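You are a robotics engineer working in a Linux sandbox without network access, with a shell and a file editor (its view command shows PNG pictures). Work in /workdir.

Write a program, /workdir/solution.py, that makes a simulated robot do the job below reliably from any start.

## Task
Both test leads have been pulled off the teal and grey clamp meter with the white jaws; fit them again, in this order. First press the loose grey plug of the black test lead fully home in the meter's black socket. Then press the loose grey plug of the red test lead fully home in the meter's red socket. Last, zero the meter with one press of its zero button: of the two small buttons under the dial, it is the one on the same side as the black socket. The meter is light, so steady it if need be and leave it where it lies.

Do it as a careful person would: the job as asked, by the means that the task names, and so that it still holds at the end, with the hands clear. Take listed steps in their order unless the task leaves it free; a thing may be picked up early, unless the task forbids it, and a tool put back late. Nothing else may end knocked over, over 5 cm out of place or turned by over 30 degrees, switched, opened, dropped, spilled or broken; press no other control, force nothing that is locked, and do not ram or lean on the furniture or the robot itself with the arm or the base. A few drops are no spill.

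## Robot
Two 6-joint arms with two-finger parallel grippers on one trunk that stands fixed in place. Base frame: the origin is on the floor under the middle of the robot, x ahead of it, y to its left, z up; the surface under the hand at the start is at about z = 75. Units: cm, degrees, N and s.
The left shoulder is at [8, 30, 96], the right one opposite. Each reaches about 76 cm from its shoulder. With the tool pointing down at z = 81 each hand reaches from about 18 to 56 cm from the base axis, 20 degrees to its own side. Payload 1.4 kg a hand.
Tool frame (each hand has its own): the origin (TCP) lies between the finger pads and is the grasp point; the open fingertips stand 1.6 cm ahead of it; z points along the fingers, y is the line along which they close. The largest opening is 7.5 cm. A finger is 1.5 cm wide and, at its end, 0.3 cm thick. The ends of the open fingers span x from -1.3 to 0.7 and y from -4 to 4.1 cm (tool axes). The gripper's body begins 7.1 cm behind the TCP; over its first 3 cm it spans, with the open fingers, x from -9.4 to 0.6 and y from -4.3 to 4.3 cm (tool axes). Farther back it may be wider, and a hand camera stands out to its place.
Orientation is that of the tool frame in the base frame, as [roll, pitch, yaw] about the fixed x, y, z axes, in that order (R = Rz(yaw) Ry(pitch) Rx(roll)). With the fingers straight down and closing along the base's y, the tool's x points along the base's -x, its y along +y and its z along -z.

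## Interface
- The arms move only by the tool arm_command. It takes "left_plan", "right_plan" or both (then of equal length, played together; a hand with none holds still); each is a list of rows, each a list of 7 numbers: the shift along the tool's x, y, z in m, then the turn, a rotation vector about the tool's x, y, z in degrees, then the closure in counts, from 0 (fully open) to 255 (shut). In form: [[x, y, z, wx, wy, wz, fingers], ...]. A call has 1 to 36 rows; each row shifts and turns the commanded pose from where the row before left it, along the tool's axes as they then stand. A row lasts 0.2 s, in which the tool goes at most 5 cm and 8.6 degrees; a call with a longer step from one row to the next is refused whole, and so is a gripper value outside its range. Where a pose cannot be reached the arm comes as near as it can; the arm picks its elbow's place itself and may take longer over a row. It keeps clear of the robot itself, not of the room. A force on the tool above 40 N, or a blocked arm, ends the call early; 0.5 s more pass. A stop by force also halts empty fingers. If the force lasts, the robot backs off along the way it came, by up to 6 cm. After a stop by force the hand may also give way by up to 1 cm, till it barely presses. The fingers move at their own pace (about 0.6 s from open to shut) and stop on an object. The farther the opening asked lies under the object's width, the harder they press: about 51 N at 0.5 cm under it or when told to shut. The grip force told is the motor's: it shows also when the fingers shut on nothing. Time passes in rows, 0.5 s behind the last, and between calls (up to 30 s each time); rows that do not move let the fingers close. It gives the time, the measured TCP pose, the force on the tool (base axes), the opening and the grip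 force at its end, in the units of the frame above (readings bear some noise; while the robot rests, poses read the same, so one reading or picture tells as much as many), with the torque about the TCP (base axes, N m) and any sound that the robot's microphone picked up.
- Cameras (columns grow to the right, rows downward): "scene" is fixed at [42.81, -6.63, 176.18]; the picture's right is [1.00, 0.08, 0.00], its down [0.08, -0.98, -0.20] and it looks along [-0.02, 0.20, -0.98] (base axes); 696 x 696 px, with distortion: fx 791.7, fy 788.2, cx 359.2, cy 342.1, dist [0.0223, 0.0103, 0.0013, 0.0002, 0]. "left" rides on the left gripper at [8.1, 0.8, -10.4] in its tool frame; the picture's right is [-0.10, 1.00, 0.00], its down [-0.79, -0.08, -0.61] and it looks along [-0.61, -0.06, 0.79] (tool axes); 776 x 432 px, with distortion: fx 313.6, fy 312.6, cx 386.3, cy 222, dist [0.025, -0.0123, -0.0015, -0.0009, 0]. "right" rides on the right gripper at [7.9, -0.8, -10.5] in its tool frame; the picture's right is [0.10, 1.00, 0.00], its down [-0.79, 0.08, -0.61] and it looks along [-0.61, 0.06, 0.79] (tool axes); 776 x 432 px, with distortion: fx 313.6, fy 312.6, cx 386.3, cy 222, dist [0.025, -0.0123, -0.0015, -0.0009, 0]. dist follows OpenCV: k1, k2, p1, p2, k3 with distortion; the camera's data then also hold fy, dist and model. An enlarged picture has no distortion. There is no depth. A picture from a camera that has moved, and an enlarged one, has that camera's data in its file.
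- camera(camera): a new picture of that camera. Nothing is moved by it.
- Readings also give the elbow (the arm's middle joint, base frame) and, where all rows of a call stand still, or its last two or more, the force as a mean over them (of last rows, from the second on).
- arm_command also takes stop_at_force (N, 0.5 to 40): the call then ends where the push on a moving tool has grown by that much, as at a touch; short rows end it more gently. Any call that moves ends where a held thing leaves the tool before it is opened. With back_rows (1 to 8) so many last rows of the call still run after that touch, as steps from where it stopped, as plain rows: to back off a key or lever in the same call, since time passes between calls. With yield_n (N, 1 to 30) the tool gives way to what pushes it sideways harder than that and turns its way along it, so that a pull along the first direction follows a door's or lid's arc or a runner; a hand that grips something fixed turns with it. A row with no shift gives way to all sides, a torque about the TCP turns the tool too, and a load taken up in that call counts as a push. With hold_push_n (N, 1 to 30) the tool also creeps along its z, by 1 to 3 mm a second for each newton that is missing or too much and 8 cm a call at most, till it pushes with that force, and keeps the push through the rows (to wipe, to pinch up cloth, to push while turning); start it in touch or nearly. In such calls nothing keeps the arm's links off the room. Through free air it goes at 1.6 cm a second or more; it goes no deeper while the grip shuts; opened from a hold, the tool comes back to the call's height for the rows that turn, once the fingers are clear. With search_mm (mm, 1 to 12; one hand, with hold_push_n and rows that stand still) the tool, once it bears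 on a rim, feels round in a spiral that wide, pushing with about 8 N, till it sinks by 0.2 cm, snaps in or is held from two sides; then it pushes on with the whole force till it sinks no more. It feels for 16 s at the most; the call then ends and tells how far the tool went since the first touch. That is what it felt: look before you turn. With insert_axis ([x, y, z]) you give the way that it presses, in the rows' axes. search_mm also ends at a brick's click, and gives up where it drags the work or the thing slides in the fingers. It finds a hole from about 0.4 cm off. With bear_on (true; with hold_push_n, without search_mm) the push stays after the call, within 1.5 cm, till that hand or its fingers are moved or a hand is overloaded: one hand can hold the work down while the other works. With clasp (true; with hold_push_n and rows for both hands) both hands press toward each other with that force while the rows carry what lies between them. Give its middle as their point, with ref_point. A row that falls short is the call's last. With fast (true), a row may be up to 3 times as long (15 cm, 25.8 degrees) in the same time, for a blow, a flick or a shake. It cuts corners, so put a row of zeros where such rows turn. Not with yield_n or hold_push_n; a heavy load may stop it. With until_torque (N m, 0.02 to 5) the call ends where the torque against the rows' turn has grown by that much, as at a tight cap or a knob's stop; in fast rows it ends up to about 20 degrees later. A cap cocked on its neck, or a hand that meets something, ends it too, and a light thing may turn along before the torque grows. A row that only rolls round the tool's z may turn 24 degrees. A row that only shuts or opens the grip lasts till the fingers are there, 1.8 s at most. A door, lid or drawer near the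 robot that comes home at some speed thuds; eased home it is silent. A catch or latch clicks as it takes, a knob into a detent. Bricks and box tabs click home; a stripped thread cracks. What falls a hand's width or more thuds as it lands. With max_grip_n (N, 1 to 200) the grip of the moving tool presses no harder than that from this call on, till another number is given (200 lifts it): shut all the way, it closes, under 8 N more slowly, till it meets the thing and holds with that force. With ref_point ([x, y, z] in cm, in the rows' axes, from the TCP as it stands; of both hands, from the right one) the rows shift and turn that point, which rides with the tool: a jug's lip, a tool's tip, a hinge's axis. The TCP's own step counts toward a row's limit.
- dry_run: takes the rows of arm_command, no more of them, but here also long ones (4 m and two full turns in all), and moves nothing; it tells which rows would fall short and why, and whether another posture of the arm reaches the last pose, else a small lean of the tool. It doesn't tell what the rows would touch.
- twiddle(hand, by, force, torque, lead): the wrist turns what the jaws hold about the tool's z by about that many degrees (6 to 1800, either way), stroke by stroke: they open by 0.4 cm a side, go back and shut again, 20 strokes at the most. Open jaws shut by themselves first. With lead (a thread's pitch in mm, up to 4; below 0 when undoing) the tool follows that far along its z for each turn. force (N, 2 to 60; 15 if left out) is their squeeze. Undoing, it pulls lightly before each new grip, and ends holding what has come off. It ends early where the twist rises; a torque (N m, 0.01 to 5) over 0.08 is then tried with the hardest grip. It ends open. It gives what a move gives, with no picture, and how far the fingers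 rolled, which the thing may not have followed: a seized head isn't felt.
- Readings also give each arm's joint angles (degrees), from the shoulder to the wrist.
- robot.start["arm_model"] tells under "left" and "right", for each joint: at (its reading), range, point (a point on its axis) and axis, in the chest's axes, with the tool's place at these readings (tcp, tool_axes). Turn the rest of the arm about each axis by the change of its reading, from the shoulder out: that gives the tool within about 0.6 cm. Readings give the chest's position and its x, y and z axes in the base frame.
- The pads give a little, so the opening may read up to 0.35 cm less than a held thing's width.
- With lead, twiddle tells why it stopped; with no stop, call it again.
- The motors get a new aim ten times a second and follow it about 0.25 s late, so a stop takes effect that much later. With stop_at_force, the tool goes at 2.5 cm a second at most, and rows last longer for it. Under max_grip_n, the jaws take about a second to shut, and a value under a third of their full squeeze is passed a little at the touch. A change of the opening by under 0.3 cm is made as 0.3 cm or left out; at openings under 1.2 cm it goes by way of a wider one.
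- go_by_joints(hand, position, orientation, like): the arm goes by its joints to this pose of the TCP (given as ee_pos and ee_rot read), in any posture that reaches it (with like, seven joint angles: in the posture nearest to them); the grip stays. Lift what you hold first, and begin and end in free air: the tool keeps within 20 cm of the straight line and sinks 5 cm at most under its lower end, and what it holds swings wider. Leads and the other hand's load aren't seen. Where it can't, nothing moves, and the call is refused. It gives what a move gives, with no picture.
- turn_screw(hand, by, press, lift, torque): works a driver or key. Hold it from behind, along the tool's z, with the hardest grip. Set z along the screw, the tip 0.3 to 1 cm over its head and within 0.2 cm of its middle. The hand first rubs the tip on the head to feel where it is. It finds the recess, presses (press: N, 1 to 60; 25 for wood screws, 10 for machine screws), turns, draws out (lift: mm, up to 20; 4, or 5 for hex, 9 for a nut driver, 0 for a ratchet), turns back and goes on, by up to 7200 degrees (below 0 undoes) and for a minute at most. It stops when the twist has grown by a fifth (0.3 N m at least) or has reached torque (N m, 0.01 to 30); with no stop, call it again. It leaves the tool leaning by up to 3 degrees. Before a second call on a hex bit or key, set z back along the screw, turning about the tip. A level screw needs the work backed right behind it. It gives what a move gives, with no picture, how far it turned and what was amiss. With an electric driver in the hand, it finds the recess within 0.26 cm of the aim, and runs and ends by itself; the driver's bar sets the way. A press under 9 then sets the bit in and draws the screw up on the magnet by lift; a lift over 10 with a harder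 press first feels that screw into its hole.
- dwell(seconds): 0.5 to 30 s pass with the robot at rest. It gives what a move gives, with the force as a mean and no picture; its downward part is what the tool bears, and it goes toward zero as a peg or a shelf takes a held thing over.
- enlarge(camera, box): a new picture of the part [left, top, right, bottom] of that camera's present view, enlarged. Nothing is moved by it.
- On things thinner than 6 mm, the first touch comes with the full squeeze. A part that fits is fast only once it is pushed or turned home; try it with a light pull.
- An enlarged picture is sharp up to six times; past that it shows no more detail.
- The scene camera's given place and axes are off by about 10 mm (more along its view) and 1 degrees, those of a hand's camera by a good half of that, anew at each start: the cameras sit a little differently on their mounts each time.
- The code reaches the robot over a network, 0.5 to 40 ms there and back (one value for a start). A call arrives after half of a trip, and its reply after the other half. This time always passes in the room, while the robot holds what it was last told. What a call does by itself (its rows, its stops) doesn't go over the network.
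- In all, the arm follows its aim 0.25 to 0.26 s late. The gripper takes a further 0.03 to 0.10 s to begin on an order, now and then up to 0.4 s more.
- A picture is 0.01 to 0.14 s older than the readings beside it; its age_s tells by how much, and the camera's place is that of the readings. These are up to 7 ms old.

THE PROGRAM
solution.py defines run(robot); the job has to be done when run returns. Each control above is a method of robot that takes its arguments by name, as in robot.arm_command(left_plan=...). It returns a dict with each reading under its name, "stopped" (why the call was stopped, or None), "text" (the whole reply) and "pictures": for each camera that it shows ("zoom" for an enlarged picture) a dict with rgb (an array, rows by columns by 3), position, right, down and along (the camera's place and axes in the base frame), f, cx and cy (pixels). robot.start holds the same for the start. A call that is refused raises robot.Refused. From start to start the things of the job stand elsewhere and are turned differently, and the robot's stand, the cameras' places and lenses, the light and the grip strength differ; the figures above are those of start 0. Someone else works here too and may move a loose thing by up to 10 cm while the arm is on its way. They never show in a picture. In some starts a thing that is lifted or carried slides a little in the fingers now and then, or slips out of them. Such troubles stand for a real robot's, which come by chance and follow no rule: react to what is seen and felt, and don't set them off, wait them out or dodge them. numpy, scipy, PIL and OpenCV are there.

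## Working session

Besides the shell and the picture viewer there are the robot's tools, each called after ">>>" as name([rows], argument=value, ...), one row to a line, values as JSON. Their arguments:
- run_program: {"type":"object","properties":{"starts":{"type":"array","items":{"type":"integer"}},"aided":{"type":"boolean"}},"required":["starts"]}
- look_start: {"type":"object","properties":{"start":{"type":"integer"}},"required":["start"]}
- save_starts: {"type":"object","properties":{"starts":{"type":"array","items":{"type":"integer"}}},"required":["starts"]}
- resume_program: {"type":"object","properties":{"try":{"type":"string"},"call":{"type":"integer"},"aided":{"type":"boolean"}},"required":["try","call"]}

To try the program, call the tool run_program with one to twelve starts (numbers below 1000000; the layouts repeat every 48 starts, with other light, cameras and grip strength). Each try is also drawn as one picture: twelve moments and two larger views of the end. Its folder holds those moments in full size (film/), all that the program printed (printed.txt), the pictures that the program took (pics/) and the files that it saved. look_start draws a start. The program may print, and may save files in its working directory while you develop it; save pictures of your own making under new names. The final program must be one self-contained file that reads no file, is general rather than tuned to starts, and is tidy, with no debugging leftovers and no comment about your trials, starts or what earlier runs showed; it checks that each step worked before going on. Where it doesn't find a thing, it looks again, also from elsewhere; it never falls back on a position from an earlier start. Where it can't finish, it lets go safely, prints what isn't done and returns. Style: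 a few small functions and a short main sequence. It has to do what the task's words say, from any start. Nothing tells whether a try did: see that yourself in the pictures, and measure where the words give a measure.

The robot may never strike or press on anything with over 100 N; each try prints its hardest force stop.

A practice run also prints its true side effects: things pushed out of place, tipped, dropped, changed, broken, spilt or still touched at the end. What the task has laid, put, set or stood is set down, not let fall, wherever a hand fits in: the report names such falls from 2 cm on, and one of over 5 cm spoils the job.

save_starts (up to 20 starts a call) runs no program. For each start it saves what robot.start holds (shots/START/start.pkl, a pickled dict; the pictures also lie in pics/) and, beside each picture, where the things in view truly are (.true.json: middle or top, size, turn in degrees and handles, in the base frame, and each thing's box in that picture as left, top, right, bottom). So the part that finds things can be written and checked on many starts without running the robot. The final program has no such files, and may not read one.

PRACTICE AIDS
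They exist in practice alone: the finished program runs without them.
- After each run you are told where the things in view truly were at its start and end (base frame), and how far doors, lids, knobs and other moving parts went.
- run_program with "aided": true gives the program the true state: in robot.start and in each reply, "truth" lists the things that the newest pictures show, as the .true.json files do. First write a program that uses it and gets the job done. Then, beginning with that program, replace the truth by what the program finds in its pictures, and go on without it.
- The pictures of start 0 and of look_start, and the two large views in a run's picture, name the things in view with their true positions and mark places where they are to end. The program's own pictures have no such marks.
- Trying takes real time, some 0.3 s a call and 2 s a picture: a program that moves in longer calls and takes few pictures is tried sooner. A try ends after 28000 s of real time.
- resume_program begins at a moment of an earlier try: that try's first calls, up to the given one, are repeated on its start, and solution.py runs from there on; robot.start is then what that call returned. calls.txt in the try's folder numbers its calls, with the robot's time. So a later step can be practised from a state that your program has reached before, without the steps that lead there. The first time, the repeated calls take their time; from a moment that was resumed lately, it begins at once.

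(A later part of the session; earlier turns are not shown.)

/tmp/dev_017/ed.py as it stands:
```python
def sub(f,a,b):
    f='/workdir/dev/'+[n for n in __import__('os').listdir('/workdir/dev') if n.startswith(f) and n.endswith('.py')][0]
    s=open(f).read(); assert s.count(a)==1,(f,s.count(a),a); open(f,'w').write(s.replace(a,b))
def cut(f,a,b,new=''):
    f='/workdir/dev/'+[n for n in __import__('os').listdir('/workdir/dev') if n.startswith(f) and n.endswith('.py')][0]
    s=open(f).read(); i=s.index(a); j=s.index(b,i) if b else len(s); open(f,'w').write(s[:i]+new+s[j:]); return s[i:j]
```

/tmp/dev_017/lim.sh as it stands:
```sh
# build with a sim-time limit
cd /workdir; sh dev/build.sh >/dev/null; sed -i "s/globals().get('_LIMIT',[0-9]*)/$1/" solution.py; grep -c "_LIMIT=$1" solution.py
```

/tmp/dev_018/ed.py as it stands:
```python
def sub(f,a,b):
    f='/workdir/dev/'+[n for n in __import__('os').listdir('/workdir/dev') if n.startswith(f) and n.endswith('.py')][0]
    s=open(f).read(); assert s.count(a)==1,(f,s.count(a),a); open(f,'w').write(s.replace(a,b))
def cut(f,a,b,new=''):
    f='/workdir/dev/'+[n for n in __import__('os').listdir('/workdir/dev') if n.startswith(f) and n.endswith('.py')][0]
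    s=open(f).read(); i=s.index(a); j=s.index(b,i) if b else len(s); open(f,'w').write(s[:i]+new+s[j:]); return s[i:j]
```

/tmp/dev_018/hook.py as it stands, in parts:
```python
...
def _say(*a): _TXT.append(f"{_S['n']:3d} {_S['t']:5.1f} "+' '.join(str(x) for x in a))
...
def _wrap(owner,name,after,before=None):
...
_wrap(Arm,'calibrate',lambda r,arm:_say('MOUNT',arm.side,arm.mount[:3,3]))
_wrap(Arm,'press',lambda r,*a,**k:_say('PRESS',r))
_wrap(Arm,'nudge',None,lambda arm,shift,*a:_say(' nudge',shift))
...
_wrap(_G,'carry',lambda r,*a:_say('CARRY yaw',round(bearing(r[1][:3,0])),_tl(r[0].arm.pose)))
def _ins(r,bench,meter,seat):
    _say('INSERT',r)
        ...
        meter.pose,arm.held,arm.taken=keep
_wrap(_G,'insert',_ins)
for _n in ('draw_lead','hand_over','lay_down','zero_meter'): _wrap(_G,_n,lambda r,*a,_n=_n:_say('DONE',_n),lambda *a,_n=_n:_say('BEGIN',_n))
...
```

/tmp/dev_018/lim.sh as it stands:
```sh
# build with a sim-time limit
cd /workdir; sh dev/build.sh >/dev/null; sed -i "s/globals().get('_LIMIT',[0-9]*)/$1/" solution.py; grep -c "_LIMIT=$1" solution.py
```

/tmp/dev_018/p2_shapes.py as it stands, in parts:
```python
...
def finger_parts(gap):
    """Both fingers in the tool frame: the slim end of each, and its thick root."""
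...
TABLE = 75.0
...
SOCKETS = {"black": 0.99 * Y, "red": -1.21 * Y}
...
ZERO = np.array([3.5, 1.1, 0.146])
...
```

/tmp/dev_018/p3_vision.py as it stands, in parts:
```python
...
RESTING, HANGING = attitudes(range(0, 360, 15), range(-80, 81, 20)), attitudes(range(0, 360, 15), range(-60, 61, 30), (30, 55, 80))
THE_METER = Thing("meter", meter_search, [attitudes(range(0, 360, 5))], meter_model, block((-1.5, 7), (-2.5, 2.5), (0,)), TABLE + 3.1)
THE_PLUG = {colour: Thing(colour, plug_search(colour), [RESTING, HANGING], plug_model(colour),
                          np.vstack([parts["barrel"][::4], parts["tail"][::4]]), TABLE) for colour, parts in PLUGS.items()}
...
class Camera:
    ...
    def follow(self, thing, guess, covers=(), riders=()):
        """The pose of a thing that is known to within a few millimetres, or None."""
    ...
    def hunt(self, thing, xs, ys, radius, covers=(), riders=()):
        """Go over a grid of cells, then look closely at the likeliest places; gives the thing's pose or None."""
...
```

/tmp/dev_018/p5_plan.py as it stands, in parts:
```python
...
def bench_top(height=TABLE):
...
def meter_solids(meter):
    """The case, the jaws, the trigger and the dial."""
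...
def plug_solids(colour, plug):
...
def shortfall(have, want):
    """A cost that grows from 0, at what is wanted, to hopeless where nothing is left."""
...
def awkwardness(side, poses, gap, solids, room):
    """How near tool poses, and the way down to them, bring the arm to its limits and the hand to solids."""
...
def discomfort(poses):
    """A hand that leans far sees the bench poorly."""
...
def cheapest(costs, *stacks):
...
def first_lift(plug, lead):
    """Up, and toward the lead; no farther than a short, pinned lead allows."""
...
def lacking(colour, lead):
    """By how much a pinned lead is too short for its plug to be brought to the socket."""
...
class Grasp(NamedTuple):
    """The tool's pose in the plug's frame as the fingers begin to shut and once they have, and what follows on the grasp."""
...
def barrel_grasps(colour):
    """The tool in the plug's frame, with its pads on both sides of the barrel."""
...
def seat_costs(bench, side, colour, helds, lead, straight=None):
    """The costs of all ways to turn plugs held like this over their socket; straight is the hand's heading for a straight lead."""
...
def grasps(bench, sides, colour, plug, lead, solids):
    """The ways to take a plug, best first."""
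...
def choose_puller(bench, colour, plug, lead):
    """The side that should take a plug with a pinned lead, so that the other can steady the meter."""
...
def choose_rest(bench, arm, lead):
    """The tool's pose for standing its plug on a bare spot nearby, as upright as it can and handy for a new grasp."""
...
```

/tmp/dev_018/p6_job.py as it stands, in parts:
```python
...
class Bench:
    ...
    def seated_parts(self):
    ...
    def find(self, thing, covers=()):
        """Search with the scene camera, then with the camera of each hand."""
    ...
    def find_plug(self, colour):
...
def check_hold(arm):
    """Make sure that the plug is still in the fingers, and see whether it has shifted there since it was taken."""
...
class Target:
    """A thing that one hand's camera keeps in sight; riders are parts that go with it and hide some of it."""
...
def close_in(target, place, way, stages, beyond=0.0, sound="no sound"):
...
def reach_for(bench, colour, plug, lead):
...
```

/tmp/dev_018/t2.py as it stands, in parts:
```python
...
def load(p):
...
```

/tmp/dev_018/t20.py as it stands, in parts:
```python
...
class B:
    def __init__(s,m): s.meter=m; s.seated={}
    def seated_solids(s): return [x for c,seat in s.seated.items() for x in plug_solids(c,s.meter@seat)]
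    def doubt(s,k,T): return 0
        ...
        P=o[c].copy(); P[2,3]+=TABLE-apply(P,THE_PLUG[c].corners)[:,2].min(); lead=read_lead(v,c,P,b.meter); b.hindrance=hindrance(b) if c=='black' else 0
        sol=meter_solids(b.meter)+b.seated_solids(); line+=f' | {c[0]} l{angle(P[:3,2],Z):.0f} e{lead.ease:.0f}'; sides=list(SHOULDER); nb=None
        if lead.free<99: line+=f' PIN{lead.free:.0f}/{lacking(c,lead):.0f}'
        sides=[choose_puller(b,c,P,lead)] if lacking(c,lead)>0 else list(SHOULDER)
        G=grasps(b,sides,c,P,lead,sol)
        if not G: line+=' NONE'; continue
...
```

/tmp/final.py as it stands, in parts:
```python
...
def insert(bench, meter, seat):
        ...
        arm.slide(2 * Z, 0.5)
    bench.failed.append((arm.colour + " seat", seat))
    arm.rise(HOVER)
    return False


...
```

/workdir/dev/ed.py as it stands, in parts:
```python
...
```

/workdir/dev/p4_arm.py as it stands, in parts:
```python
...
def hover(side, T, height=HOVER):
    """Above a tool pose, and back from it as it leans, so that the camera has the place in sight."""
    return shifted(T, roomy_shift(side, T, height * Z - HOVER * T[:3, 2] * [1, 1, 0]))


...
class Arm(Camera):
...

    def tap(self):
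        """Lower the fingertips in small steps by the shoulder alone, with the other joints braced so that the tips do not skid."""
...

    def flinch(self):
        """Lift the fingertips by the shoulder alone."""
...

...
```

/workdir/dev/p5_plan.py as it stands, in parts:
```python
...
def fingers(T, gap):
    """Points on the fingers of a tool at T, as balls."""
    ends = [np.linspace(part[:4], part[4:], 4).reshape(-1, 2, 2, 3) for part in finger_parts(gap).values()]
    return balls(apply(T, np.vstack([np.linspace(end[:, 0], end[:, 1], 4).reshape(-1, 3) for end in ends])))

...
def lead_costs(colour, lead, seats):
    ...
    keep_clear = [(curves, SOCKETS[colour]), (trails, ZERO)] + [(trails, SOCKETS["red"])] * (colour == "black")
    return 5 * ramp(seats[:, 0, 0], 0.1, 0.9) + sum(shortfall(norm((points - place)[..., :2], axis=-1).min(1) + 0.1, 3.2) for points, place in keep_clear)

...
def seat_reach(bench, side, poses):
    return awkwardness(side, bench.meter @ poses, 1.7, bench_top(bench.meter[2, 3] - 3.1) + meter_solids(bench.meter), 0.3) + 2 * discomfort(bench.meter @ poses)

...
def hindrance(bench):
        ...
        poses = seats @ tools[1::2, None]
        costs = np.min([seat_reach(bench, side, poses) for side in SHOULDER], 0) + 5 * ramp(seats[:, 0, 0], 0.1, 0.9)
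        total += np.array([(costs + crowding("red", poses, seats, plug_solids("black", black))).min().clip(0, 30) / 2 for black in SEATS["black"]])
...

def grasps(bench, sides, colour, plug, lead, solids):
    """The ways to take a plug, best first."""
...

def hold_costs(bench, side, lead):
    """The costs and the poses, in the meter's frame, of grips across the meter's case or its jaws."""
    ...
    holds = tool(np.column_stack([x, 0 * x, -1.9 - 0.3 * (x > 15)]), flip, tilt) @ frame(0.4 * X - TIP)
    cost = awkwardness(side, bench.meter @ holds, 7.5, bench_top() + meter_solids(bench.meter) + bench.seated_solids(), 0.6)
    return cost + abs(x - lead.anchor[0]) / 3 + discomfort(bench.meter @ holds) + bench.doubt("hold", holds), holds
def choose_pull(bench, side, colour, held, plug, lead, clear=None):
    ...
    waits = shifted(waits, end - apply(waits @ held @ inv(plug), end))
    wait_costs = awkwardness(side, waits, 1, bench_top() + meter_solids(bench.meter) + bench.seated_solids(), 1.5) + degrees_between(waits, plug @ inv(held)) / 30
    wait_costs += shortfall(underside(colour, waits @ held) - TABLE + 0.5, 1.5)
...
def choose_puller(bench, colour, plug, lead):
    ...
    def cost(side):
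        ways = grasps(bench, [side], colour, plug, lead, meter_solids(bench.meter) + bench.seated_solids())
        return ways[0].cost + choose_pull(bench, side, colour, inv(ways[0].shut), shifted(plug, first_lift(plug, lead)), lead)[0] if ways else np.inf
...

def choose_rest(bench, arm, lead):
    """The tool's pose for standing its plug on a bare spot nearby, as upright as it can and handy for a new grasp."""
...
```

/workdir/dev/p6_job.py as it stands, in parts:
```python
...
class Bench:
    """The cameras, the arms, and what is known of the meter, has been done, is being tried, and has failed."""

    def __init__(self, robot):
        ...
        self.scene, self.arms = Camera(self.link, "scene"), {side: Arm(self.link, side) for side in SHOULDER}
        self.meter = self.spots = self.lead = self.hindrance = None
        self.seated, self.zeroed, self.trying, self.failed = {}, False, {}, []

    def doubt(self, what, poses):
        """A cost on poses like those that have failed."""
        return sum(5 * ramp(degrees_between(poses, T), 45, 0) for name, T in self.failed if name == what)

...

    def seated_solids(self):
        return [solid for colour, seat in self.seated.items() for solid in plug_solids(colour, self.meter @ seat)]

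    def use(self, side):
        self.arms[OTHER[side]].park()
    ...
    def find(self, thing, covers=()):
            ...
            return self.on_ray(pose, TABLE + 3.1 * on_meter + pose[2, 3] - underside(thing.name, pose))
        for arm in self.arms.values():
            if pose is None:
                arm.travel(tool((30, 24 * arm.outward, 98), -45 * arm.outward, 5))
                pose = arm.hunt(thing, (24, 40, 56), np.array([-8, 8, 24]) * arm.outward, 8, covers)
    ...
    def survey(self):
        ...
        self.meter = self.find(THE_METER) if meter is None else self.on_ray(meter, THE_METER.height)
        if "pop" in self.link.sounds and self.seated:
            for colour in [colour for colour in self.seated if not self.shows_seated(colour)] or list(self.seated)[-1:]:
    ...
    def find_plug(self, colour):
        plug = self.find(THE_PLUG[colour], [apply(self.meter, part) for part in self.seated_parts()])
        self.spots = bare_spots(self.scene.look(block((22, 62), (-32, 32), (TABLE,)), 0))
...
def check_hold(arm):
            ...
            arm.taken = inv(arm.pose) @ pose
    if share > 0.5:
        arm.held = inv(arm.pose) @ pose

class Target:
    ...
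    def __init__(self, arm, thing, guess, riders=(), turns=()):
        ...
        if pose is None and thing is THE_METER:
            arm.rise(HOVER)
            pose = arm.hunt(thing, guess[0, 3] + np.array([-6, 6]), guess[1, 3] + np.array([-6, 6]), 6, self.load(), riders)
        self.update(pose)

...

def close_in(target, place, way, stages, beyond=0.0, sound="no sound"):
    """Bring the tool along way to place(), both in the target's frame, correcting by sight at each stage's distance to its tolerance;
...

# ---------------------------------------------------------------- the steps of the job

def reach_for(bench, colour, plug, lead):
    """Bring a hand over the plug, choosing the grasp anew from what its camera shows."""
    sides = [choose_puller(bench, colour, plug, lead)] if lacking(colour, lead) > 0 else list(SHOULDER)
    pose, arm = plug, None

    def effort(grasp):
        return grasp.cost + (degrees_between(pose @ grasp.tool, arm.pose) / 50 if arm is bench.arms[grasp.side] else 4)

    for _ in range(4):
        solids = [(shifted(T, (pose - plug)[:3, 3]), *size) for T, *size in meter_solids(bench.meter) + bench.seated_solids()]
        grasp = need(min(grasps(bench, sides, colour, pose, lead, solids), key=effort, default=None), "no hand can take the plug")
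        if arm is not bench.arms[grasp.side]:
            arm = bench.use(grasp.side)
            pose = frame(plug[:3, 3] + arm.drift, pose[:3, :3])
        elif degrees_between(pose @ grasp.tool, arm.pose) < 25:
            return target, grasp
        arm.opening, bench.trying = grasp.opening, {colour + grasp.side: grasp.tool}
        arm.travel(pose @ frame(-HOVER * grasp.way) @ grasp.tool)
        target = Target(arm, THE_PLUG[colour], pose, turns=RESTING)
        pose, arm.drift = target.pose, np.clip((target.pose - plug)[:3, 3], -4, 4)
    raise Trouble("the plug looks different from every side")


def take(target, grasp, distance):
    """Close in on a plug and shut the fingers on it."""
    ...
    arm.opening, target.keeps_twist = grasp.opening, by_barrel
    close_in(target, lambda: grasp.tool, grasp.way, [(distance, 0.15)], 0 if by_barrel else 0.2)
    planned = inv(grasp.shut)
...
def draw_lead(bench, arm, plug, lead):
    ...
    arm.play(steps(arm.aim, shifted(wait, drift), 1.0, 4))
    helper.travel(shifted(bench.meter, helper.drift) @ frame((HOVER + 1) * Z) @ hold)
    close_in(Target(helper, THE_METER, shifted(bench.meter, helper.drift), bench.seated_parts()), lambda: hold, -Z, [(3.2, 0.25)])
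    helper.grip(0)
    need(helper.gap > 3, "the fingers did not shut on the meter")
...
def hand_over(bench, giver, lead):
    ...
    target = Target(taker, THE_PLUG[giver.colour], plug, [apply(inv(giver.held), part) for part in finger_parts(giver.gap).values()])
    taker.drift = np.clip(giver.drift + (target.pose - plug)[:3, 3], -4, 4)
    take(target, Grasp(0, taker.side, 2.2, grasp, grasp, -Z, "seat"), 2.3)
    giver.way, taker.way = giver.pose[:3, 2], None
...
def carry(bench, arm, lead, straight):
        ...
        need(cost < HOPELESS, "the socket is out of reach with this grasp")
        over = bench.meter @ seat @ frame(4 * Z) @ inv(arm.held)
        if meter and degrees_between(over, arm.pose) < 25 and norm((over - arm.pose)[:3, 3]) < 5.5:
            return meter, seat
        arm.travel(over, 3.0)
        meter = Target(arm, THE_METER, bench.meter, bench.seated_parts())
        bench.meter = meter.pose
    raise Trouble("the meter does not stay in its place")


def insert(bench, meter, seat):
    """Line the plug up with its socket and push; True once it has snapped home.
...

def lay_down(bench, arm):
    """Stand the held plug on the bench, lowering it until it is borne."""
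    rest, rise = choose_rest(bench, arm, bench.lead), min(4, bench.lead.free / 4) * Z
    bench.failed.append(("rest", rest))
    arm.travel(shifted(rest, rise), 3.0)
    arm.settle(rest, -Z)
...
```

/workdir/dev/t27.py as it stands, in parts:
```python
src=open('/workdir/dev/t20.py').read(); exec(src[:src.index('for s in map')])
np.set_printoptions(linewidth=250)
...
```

View /workdir/viz/a.png

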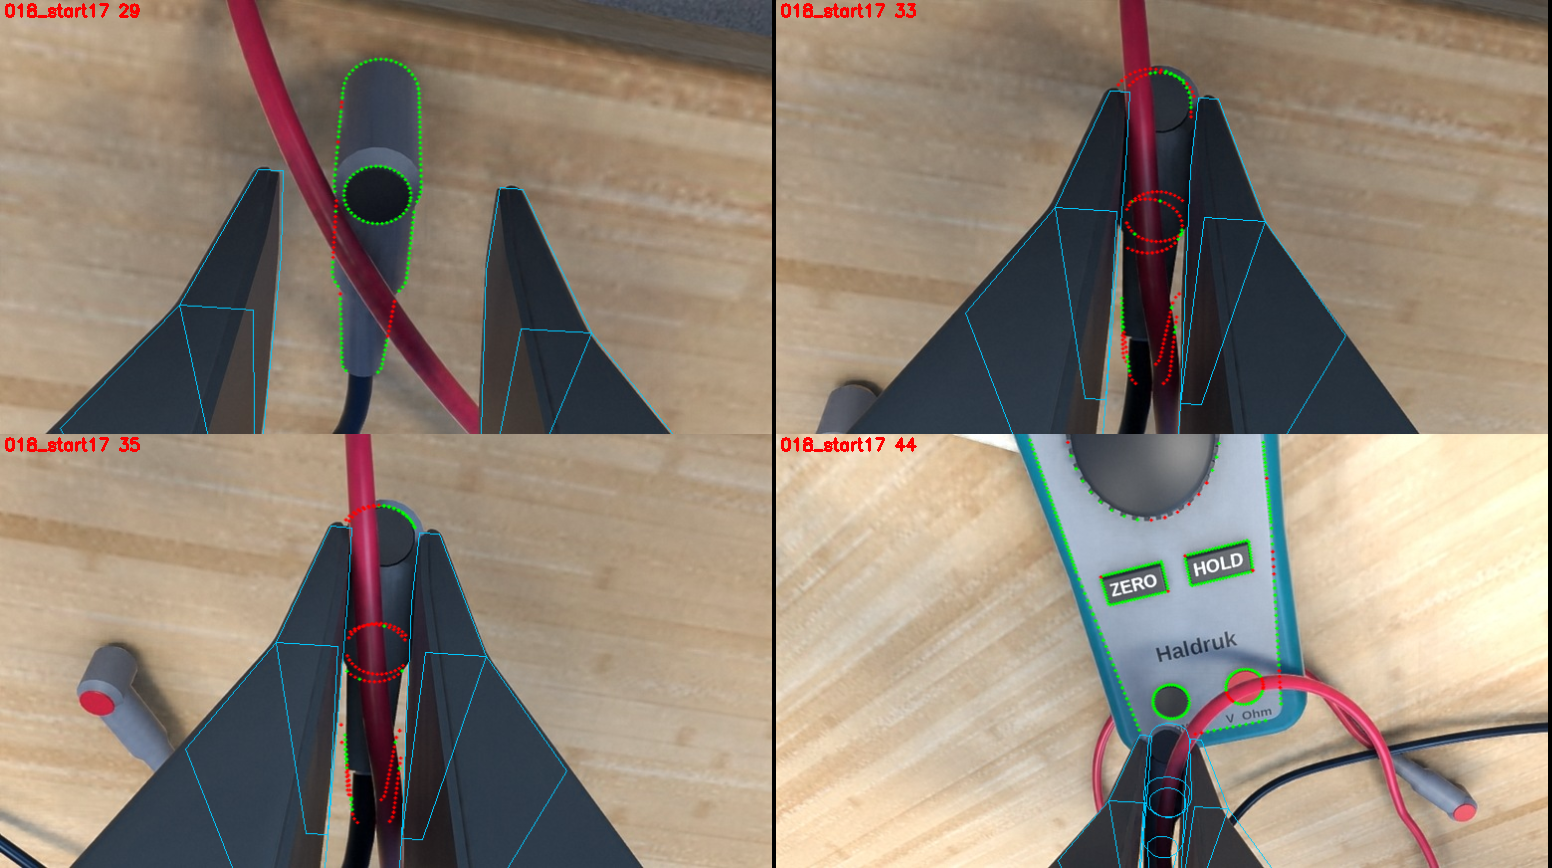

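```bash
cd /workdir; cat > /tmp/e2.py <<'EOF'
exec(open('/workdir/dev/ed.py').read())
# ---- arm
sub('p4_','height * Z - HOVER * T[:3, 2] * [1, 1, 0]','height * Z - 4 * T[:3, 2] * [1, 1, 0]')
cut('p4_','    def tap(self):','    def flinch(','''    def advance(self, spot, beyond):
        """Bring the fingertips on to a spot, aiming somewhat beyond it."""
        for _ in range(2):
            miss = spot - apply(self.pose, TIP)
            if miss @ self.way > 0.2:
                self.nudge(miss + beyond * self.way, 0.3)

    def tap(self, spot):
        """Press the fingertips on to a spot in small steps, taking back at each what they have skidded."""
        for _ in range(18):
            miss = spot - apply(self.pose, TIP)
            self.nudge(miss + (0.2 - miss @ self.way) * self.way)

''')
# ---- planner
sub('p5_','''    ends = [np.linspace(part[:4], part[4:], 4).reshape(-1, 2, 2, 3) for part in finger_parts(gap).values()]
    return balls(apply(T, np.vstack([np.linspace(end[:, 0], end[:, 1], 4).reshape(-1, 3) for end in ends])))''',
'''    ends = [np.linspace(part[:4], part[4:], 5).reshape(-1, 2, 2, 3) for part in finger_parts(gap).values()]
    return balls(apply(T, np.vstack([np.linspace(end[:, 0], end[:, 1], 6).reshape(-1, 3) for end in ends])))''')
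sub('p5_','''    return 5 * ramp(seats[:, 0, 0], 0.1, 0.9) + sum(shortfall(norm((points - place)[..., :2], axis=-1).min(1) + 0.1, 3.2) for points, place in keep_clear)''',
'''    return 8 * ramp(seats[:, 0, 0], 0.1, 0.9) + sum(1.5 * shortfall(norm((points - place)[..., :2], axis=-1).min(1) + 0.1, 3.2) for points, place in keep_clear)''')
sub('p5_','''    return awkwardness(side, bench.meter @ poses, 1.7, bench_top(bench.meter[2, 3] - 3.1) + meter_solids(bench.meter), 0.3) + 2 * discomfort(bench.meter @ poses)''',
'''    meter = bench.meters[side]
    return awkwardness(side, meter @ poses, 1.7, bench_top(meter[2, 3] - 3.1) + meter_solids(meter), 0.3) + 2 * discomfort(meter @ poses)''')
sub('p5_','''for side in SHOULDER], 0) + 5 * ramp(seats[:, 0, 0], 0.1, 0.9)''','''for side in SHOULDER], 0) + 8 * ramp(seats[:, 0, 0], 0.1, 0.9)''')
cut('p5_','def grasps(bench','def hold_costs','''def grasps(bench, colour, plugs, lead):
    """The ways to take a plug, best first; plugs tells where it lies for each arm that may take it."""
    found = []
    for kind in (direct_grasps, indirect_grasps):
        if all(grasp.cost > 18 for grasp in found):
            found += [grasp._replace(cost=grasp.cost + bench.doubt(colour + side, grasp.tool)) for side, plug in plugs.items()
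                      for grasp in kind(bench, side, colour, plug, lead, bench.solids(bench.meters[side])) if grasp.cost < HOPELESS]
    return sorted(found, key=lambda grasp: grasp.cost)


''')
sub('p5_','''7.5, bench_top() + meter_solids(bench.meter) + bench.seated_solids(), 0.6)''','''7.5, bench_top() + bench.solids(bench.meter), 0.6)''')
sub('p5_','''1, bench_top() + meter_solids(bench.meter) + bench.seated_solids(), 1.5)''','''1, bench_top() + bench.solids(bench.meter), 1.5)''')
sub('p5_','''grasps(bench, [side], colour, plug, lead, meter_solids(bench.meter) + bench.seated_solids())''','''grasps(bench, colour, {side: shifted(plug, bench.arms[side].drift)}, lead)''')
cut('p5_','def choose_rest','ZZZ' if 0 else '','''def choose_rest(bench, arm):
    """The tool's pose for standing its plug on a bare spot, as upright as it can, and handy for a new grasp once the lead has turned it back."""
    here, lead, takes = arm.pose @ arm.held, bench.lead, barrel_grasps(arm.colour)
    retakes = frame(bench.spots, spin(bearing(bench.plug[:3, 0]), Z))[:, None] @ takes
    later = np.min([shortfall(leeway(side, shifted(retakes, other.drift)) - 6, 14) + seat_costs(bench, side, arm.colour, inv(takes), lead)[0].min(1)
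                    for side, other in bench.arms.items()], (0, 2))
    taut = np.maximum(norm(bench.spots - apply(bench.meter, lead.anchor), axis=1) - lead.free - 2, 0)
    spot_costs = later.clip(0, 40) / 2 + norm(bench.spots + arm.drift - here[:3, 3], axis=1) / 4 + 5 * taut
    best = np.argsort(spot_costs)[:30]
    poses = tool(bench.spots[best, None] + arm.drift, *grid(heading_of(arm.pose) + np.arange(-90, 91, 30), range(-15, 46, 10), range(-45, 46, 15)))
    lowest = np.minimum(apply(poses @ arm.held, THE_PLUG[arm.colour].corners)[..., 2].min(-1), apply(poses, TIP)[..., 2] - 0.5)
    poses = shifted(poses, (TABLE + 1.5 - lowest)[..., None] * Z)
    plugs = poses @ arm.held
    cost = (spot_costs[best, None] + angle(plugs[..., :3, 2], Z) / 6 + degrees_between(plugs, here) / 40 + bench.doubt("rest", poses)).ravel()
    poses = poses.reshape(-1, 4, 4)
    best = np.argsort(cost + shortfall(leeway(arm.side, poses), 14))[:400]
    return cheapest(cost[best] + awkwardness(arm.side, poses[best], 2, bench_top() + bench.solids(bench.meters[arm.side]), 1.5), poses[best])[1]


def choose_press(bench, side):
    """Cost and tool pose, in the meter's frame, of the best way to put the shut fingertips on the zero button; best is along its long side."""
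    meter, aside = bench.meters[side], (0, 0.45, -0.3)[sum(name == "press" for name, _ in bench.failed) % 3]
    presses = tool(ZERO + aside * Y, *grid(range(0, 360, 10), range(15, 51, 5))) @ frame(-TIP)
    cost = awkwardness(side, meter @ presses, 0, bench_top(meter[2, 3] - 3.1) + bench.solids(meter)[1:], 1.3) + discomfort(meter @ presses)
    return cheapest(cost + 1.5 * presses[:, 1, 1] ** 2 + bench.doubt("press", presses), presses)
''')
# ---- job
sub('p6_','''    """The cameras, the arms, and what is known of the meter, has been done, is being tried, and has failed."""''',
'''    """The cameras, the arms, and what is known, has been done, is being tried, and has failed;
    `meter` is the meter's pose for the scene camera, `meters` that for each arm."""''')
sub('p6_','''        self.meter = self.spots = self.lead = self.hindrance = None
        self.seated, self.zeroed, self.trying, self.failed = {}, False, {}, []''','''        self.meter = self.spots = self.plug = self.lead = self.hindrance = None
        self.meters, self.seated, self.zeroed, self.trying, self.failed = {}, {}, False, {}, []''')
sub('p6_','return sum(5 * ramp(degrees_between(poses, T), 45, 0)','return sum(8 * ramp(degrees_between(poses, T), 45, 0)')
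cut('p6_','    def seated_solids(self):','    def use(','''    def solids(self, meter):
        return meter_solids(meter) + [solid for colour, seat in self.seated.items() for solid in plug_solids(colour, meter @ seat)]

    def set_drift(self, arm, drift):
        arm.drift = np.clip(drift, -4, 4)
        self.meters[arm.side] = shifted(self.meter, arm.drift)

    def sight_meter(self, arm):
        """Find the meter with the camera of a hand that hovers over it."""
        target = Target(arm, THE_METER, self.meters[arm.side], self.seated_parts())
        self.set_drift(arm, (target.pose - self.meter)[:3, 3])
        self.meters[arm.side] = target.pose
        return target

''')
sub('p6_','''        if "pop" in self.link.sounds and self.seated:''','''        for arm in self.arms.values():
            self.set_drift(arm, arm.drift)
        if "pop" in self.link.sounds and self.seated:''')
sub('p6_','''        plug = self.find(THE_PLUG[colour], [apply(self.meter, part) for part in self.seated_parts()])''','''        self.plug = plug = self.find(THE_PLUG[colour], [apply(self.meter, part) for part in self.seated_parts()])''')
sub('p6_','''    if share > 0.5:
        arm.held''','''    need(share > 0.38, "the plug has turned in the fingers")
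    if share > 0.5:
        arm.held''')
sub('p6_','''            arm.rise(HOVER)
            pose = arm.hunt(thing, guess[0, 3] + np.array([-6, 6]), guess[1, 3] + np.array([-6, 6]), 6, self.load(), riders)
''','''            arm.travel(hover(arm.side, hover(arm.side, arm.aim, 3), 3))
            pose = arm.hunt(thing, guess[0, 3] + np.array([-6, 6]), guess[1, 3] + np.array([-6, 6]), 6, self.load(), riders)
        if pose is None:
            arm.drift = arm.drift / 2
''')
cut('p6_','def close_in(','# ---------------------------------------------------------------- the steps','''def close_in(target, place, way, stages):
    """Bring the tool along way toward place(), both in the target's frame, correcting by sight at each stage's distance to its tolerance;
    gives the spot that the fingertips are then to go to."""
    arm, lag = target.arm, None
    for distance, tolerance in stages:
        for attempt in range(10):
            goal, direction = target.pose @ frame(-distance * way) @ place(), target.pose[:3, :3] @ way
            miss = apply(goal, TIP) - apply(arm.pose, TIP)
            ahead, aside, askew = miss @ direction, norm(np.cross(miss, direction)), degrees_between(goal, arm.pose)
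            need(askew < 40, "the target has turned")
            if lag is None or ahead < -0.2 - distance / 4 or aside > 0.6 or askew > 4 + attempt / 2:
                arm.settle(shifted(goal, min(distance - 1.8, 0) * direction), direction)
                lag = (arm.aim - arm.pose)[:3, 3] @ direction
            elif ahead > 0.4 or aside > tolerance * (1 + attempt / 8):
                arm.nudge(miss - min(ahead, 0) * direction)
                need((arm.aim - arm.pose)[:3, 3] @ direction < lag + 1.8, "something is in the hand's way")
            else:
                break
            target.follow()
        else:
            raise Trouble("the hand does not come to its place")
    return apply(goal, TIP) + distance * direction


''')
cut('p6_','def reach_for(','def take(','''def reach_for(bench, colour, plug, lead):
    """Bring a hand over the plug, choosing the grasp anew from what its camera shows."""
    sides = [choose_puller(bench, colour, plug, lead)] if lacking(colour, lead) > 0 else list(SHOULDER)
    plugs, targets, arm = {side: shifted(plug, bench.arms[side].drift) for side in sides}, {}, None

    def effort(grasp):
        return grasp.cost + (degrees_between(plugs[grasp.side] @ grasp.tool, arm.pose) / 50 if arm is bench.arms[grasp.side] else 4)

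    for _ in range(5):
        grasp = need(min(grasps(bench, colour, plugs, lead), key=effort, default=None), "no hand can take the plug")
        side, bench.trying = grasp.side, {colour + grasp.side: grasp.tool}
        if arm is bench.arms[side] and degrees_between(plugs[side] @ grasp.tool, arm.pose) < 25:
            return targets[side], grasp
        arm = bench.use(side)
        arm.opening = grasp.opening
        arm.travel(hover(side, plugs[side] @ grasp.tool))
        targets[side] = Target(arm, THE_PLUG[colour], plugs[side], turns=RESTING)
        bench.set_drift(arm, (targets[side].pose - plug)[:3, 3])
        plugs = {name: targets[name].pose if name in targets else frame(pose[:3, 3], targets[side].pose[:3, :3]) for name, pose in plugs.items()}
    raise Trouble("the plug looks different from every side")


''')
sub('p6_','''    close_in(target, lambda: grasp.tool, grasp.way, [(distance, 0.15)], 0 if by_barrel else 0.2)''','''    arm.advance(close_in(target, lambda: grasp.tool, grasp.way, [(2.3, 0.15)]), 0 if by_barrel else 0.2)''')
sub('p6_','def take(target, grasp, distance):','def take(target, grasp):')
sub('p6_','''    helper.travel(shifted(bench.meter, helper.drift) @ frame((HOVER + 1) * Z) @ hold)
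    close_in(Target(helper, THE_METER, shifted(bench.meter, helper.drift), bench.seated_parts()), lambda: hold, -Z, [(3.2, 0.25)])
''','''    helper.travel(hover(helper.side, bench.meters[helper.side] @ hold, HOVER + 1))
    helper.advance(close_in(bench.sight_meter(helper), lambda: hold, -Z, [(3.2, 0.25)]), 0)
''')
sub('p6_','''    taker.drift = np.clip(giver.drift + (target.pose - plug)[:3, 3], -4, 4)
    take(target, Grasp(0, taker.side, 2.2, grasp, grasp, -Z, "seat"), 2.3)''','''    bench.set_drift(taker, giver.drift + (target.pose - plug)[:3, 3])
    take(target, Grasp(0, taker.side, 2.2, grasp, grasp, -Z, "seat"))''')
sub('p6_','''        over = bench.meter @ seat @ frame(4 * Z) @ inv(arm.held)
''','''        over = hover(arm.side, bench.meters[arm.side] @ seat @ inv(arm.held), 4.5)
''')
sub('p6_','''        meter = Target(arm, THE_METER, bench.meter, bench.seated_parts())
        bench.meter = meter.pose
    raise''','''        meter = bench.sight_meter(arm)
    raise''')
cut('p6_','def insert(','def lay_down(','''def push_in(meter, seat):
    """Line the plug up with its socket and push, a few times over. The camera tends to show the plug too near;
    one that misses comes to rest on the face, which tells by how much."""
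    arm, error = meter.arm, 0.13
    sight = unit((seat @ inv(arm.held) @ arm.mount @ arm.lens - seat)[:3, 3])
    for _ in range(4):
        place = shifted(seat, error * sight)
        arm.advance(close_in(meter, lambda: place @ inv(arm.held), -Z, [(1.8, 0.4), (0.65, 0.12)]), 0.5)
        for force in (16, 21, 25):
            meter.follow()
            base = (inv(meter.pose) @ arm.pose @ arm.held)[:3, 3]
            if norm((base - place[:3, 3])[:2]) > 0.3 or force > 16 and base[2] < 0.15:
                break
            arm.press(arm.held[:3, 3], force)
        error = np.clip(base[2] / sight[2], -0.5, 0.5)
        arm.slide(2 * Z, 0.5)


def insert(bench, meter, seat):
    """True once the held plug has snapped home."""
    arm, bench.trying = meter.arm, {meter.arm.colour + " seat": seat}
    if arm.until("snap", lambda: push_in(meter, seat)):
        bench.seated[arm.colour] = seat
        arm.release()
        return True
    bench.failed += bench.trying.items()
    arm.rise(HOVER * Z)
    return False


def fit_plug(bench, colour):
    plug, lead = bench.find_plug(colour)
    target, grasp = reach_for(bench, colour, plug, lead)
    take(target, grasp)
    arm, lift = target.arm, first_lift(target.pose, lead)
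    straight = heading_of(arm.pose)[None] + lead.ease
    arm.rise(lift)
    check_hold(arm)
    if lacking(colour, lead) > 0:
        draw_lead(bench, arm, frame(plug[:3, 3] + lift, (arm.pose @ arm.held)[:3, :3]), lead)
    else:
        arm.rise(1.4 * lift)
    need(grasp.sequel != "lay down", "the plug has to be put down and taken anew")
    if grasp.sequel == "hand over":
        arm, straight = hand_over(bench, arm, lead), None
    need(any(insert(bench, *carry(bench, arm, lead, straight)) for _ in range(2)), "the plug does not snap home")


def zero_meter(bench):
    arm, meter = bench.use(min(SHOULDER, key=lambda side: choose_press(bench, side)[0])), None
    arm.opening = 0
    for _ in range(3):
        cost, press = choose_press(bench, arm.side)
        need(cost < HOPELESS, "the zero button is out of reach")
        bench.trying["press"] = press
        if meter is None or degrees_between(meter.pose @ press, arm.pose) > 20:
            arm.travel(hover(arm.side, bench.meters[arm.side] @ press))
            meter = bench.sight_meter(arm)
    bench.zeroed = arm.until("click", lambda: arm.tap(close_in(meter, lambda: press, -Z, [(3.5, 0.5), (1.0, 0.12)])))
    arm.flinch()
    need(bench.zeroed, "the zero button does not click")


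''')
sub('p6_','''    rest, rise = choose_rest(bench, arm, bench.lead), min(4, bench.lead.free / 4) * Z
    bench.failed.append(("rest", rest))
''','''    rest, rise = choose_rest(bench, arm), min(4, bench.lead.free / 4) * Z
    bench.failed.append(("rest", rest))
    if arm.pose[2, 3] < TABLE + 9:
        arm.rise(rise)
''')
s=open('/workdir/dev/hook.py').read()
s=s.replace("_wrap(Arm,'press',lambda r,*a,**k:_say('PRESS',r))","_wrap(Arm,'press',lambda r,arm,p,f:_say('PRESS',f))\n_wrap(Arm,'tap',None,lambda *a:_say('TAP'))\n_wrap(Target,'follow',lambda r,t:t.arm.colour and t.thing is THE_METER and _say('  base',(inv(t.pose)@t.arm.pose@t.arm.held)[:3,3]-SOCKETS[t.arm.colour]))")
i=s.index('def _ins('); j=s.index("_wrap(_G,'insert'")
s=s[:i]+"def _ins(r,bench,meter,seat): _say('INSERT',r)\n"+s[j:]
open('/workdir/dev/hook.py','w').write(s)
s=open('/workdir/dev/t20.py').read()
s=s.replace("s.meter=m; s.seated={}","s.meter=m; s.seated={}; s.failed=[]; s.meters={k:m for k in SHOULDER}; s.arms={k:type('A',(),{'drift':0*Z}) for k in SHOULDER}")
s=s.replace("    def seated_solids(s): return [x for c,seat in s.seated.items() for x in plug_solids(c,s.meter@seat)]","    def solids(s,m): return meter_solids(m)+[x for c,seat in s.seated.items() for x in plug_solids(c,m@seat)]")
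s=s.replace("sol=meter_solids(b.meter)+b.seated_solids(); ","").replace("G=grasps(b,sides,c,P,lead,sol)","G=grasps(b,c,{k:P for k in sides},lead)")
open('/workdir/dev/t20.py','w').write(s)
EOF
python3 /tmp/e2.py && sh dev/lim.sh 700 && (python3 dev/t20.py 0 5 9 10 11 15 17 19 20 21 22 23 > /tmp/o1.txt 2>&1 & python3 dev/t20.py 24 25 26 27 28 29 30 31 32 33 34 35 > /tmp/o2.txt 2>&1; wait; cat /tmp/o1.txt /tmp/o2.txt)
```

```text
1
 0 | b l0 e32 6 r seat t40 r0 seat 4 y84 t38 L0 | r l0 e-1 11 l seat t30 r0 seat 11 y180 t27 L0 | z 3 r t37 3s
 5 | b l0 e-23 8 l seat t40 r0 seat 6 y126 t42 L0 | r l0 e45 14 r seat t35 r0 seat 10 y180 t34 L0 | z 6 l t52 3s
 9 | b l0 e36 4 r seat t35 r0 seat 3 y180 t32 L1 | r l0 e-27 9 r seat t35 r0 seat 8 y-168 t32 L0 | z 6 r t47 3s
10 | b l0 e26 26 l seat t45 r0 seat 25 y-24 t47 L13 | r l0 e98 22 l seat t45 r0 seat 21 y-54 t46 L5 | z 8 r t51 23s
11 | b l0 e36 20 l seat t35 r0 seat 19 y-36 t37 L11 | r l0 e75 8 r seat t40 r0 seat 7 y-120 t36 L0 | z 5 l t48 8s
15 | b l0 e-69 7 r seat t40 r0 seat 5 y180 t40 L1 | r l0 e84 23 r seat t40 r0 seat 21 y54 t36 L9 | z 7 r t46 12s
17 | b l0 e-128 14 r seat t-0 r0 seat 11 y162 t2 L0 | r l0 e-175 PIN5/9 8 r seat t-0 r0 PULL 8 x-0 turn74 [-11.  -4.  10.] seat 7 y-60 t-2 L4 | z 1 r t25 12s
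19 | b l40 e-63 13 r seat t20 r28 seat 1 y-174 t18 L1 | r l40 e152 23 l seat t20 r28 seat 9 y-168 t18 L0 | z 1 l t30 10s
20 | b l0 e94 11 r seat t40 r0 seat 10 y78 t40 L1 | r l0 e-43 21 r seat t40 r0 seat 20 y0 t38 L9 | z 9 r t44 8s
21 | b l20 e137 0 l seat t14 r0 seat 0 y102 t13 L0 | r l0 e-62 10 l seat t35 r0 seat 10 y180 t36 L0 | z 0 l t13 1s
22 | b l20 e32 5 l seat t-0 r0 seat 1 y126 t0 L0 | r l20 e0 PIN16/1 6 r seat t10 r20 PULL 2 x4 turn12 [ 2. -9.  5.] seat 1 y-90 t11 L0 | z 0 l t16 8s
23 | b l0 e16 0 l seat t10 r0 seat 0 y90 t10 L0 | r l0 e89 7 l seat t30 r0 seat 6 y-90 t30 L0 | z 0 l t15 2s
24 | b l0 e-147 14 l seat t35 r0 seat 6 y138 t35 L0 | r l0 e-129 14 l seat t35 r0 seat 9 y174 t35 L0 | z 0 l t15 3s
25 | b l60 e-45 19 l hand t9 r0 M7 f0 seat 4 y84 t28 L0 | r l20 e-81 8 r seat t5 r20 seat 3 y-72 t7 L2 | z 0 r t13 16s
26 | b l0 e36 0 l seat t10 r0 seat 0 y90 t12 L0 | r l0 e-161 8 l seat t15 r0 seat 4 y-90 t17 L0 | z 0 l t17 3s
27 | b l0 e77 PIN10/9 45 r lay  t15 r0 PULL 2 x6 turn21 [ -4. -12.   5.] seat 113 y84 t17 L0 | r l20 e47 15 l seat t-0 r20 seat 10 y126 t-1 L0 | z 0 l t13 21s
28 | b l20 e98 5 r seat t0 r0 seat 1 y120 t4 L0 | r l20 e-130 PIN14/3 14 r seat t25 r20 PULL 4 x2 turn17 [-4. -5. 10.] seat 9 y174 t23 L0 | z 0 l t11 17s
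29 | b l0 e76 8 r seat t35 r0 seat 6 y-174 t35 L1 | r l0 e-63 10 r seat t35 r0 seat 9 y-162 t33 L0 | z 7 r t46 2s
30 | b l0 e21 9 l seat t30 r0 seat 9 y48 t28 L6 | r l0 e-96 9 l seat t25 r0 seat 9 y174 t25 L0 | z 1 l t18 3s
31 | b l20 e34 0 l seat t9 r0 seat 0 y84 t11 L0 | r l0 e0 4 l seat t10 r0 seat 4 y-96 t11 L0 | z 0 l t16 3s
32 | b l0 e-0 2 l seat t30 r0 seat 1 y114 t27 L0 | r l20 e-13 13 r seat t0 r20 seat 8 y132 t-3 L0 | z 0 r t18 3s
33 | b l60 e37 16 r hand t-9 r0 M4 f1 seat 0 y90 t15 L0 | r l0 e46 11 r seat t35 r0 seat 10 y180 t35 L0 | z 0 l t15 8s
34 | b l0 e-7 10 l seat t45 r0 seat 8 y180 t46 L1 | r l20 e57 20 r seat t45 r20 seat 13 y-138 t44 L0 | z 18 l t53 8s
35 | b l0 e18 0 r seat t15 r0 seat 0 y90 t14 L0 | r l0 e13 2 r seat t5 r0 seat 2 y-78 t6 L1 | z 1 r t24 2s
```

```bash
cd /workdir; cat > /tmp/e3.py <<'EOF'
exec(open('/workdir/dev/ed.py').read())
sub('p6_','''    arm, bench.trying = meter.arm, {meter.arm.colour + " seat": seat}
''','''    arm = meter.arm
''')
sub('p6_','''    bench.failed += bench.trying.items()
    arm.rise''','''    bench.failed.append((arm.colour + " seat", seat))
    arm.rise''')
EOF
python3 /tmp/e3.py; sh dev/lim.sh 600; python3 -m pyflakes /tmp/final.py 2>&1 | head
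```

```text
1
python3.13: No module named pyflakes
```

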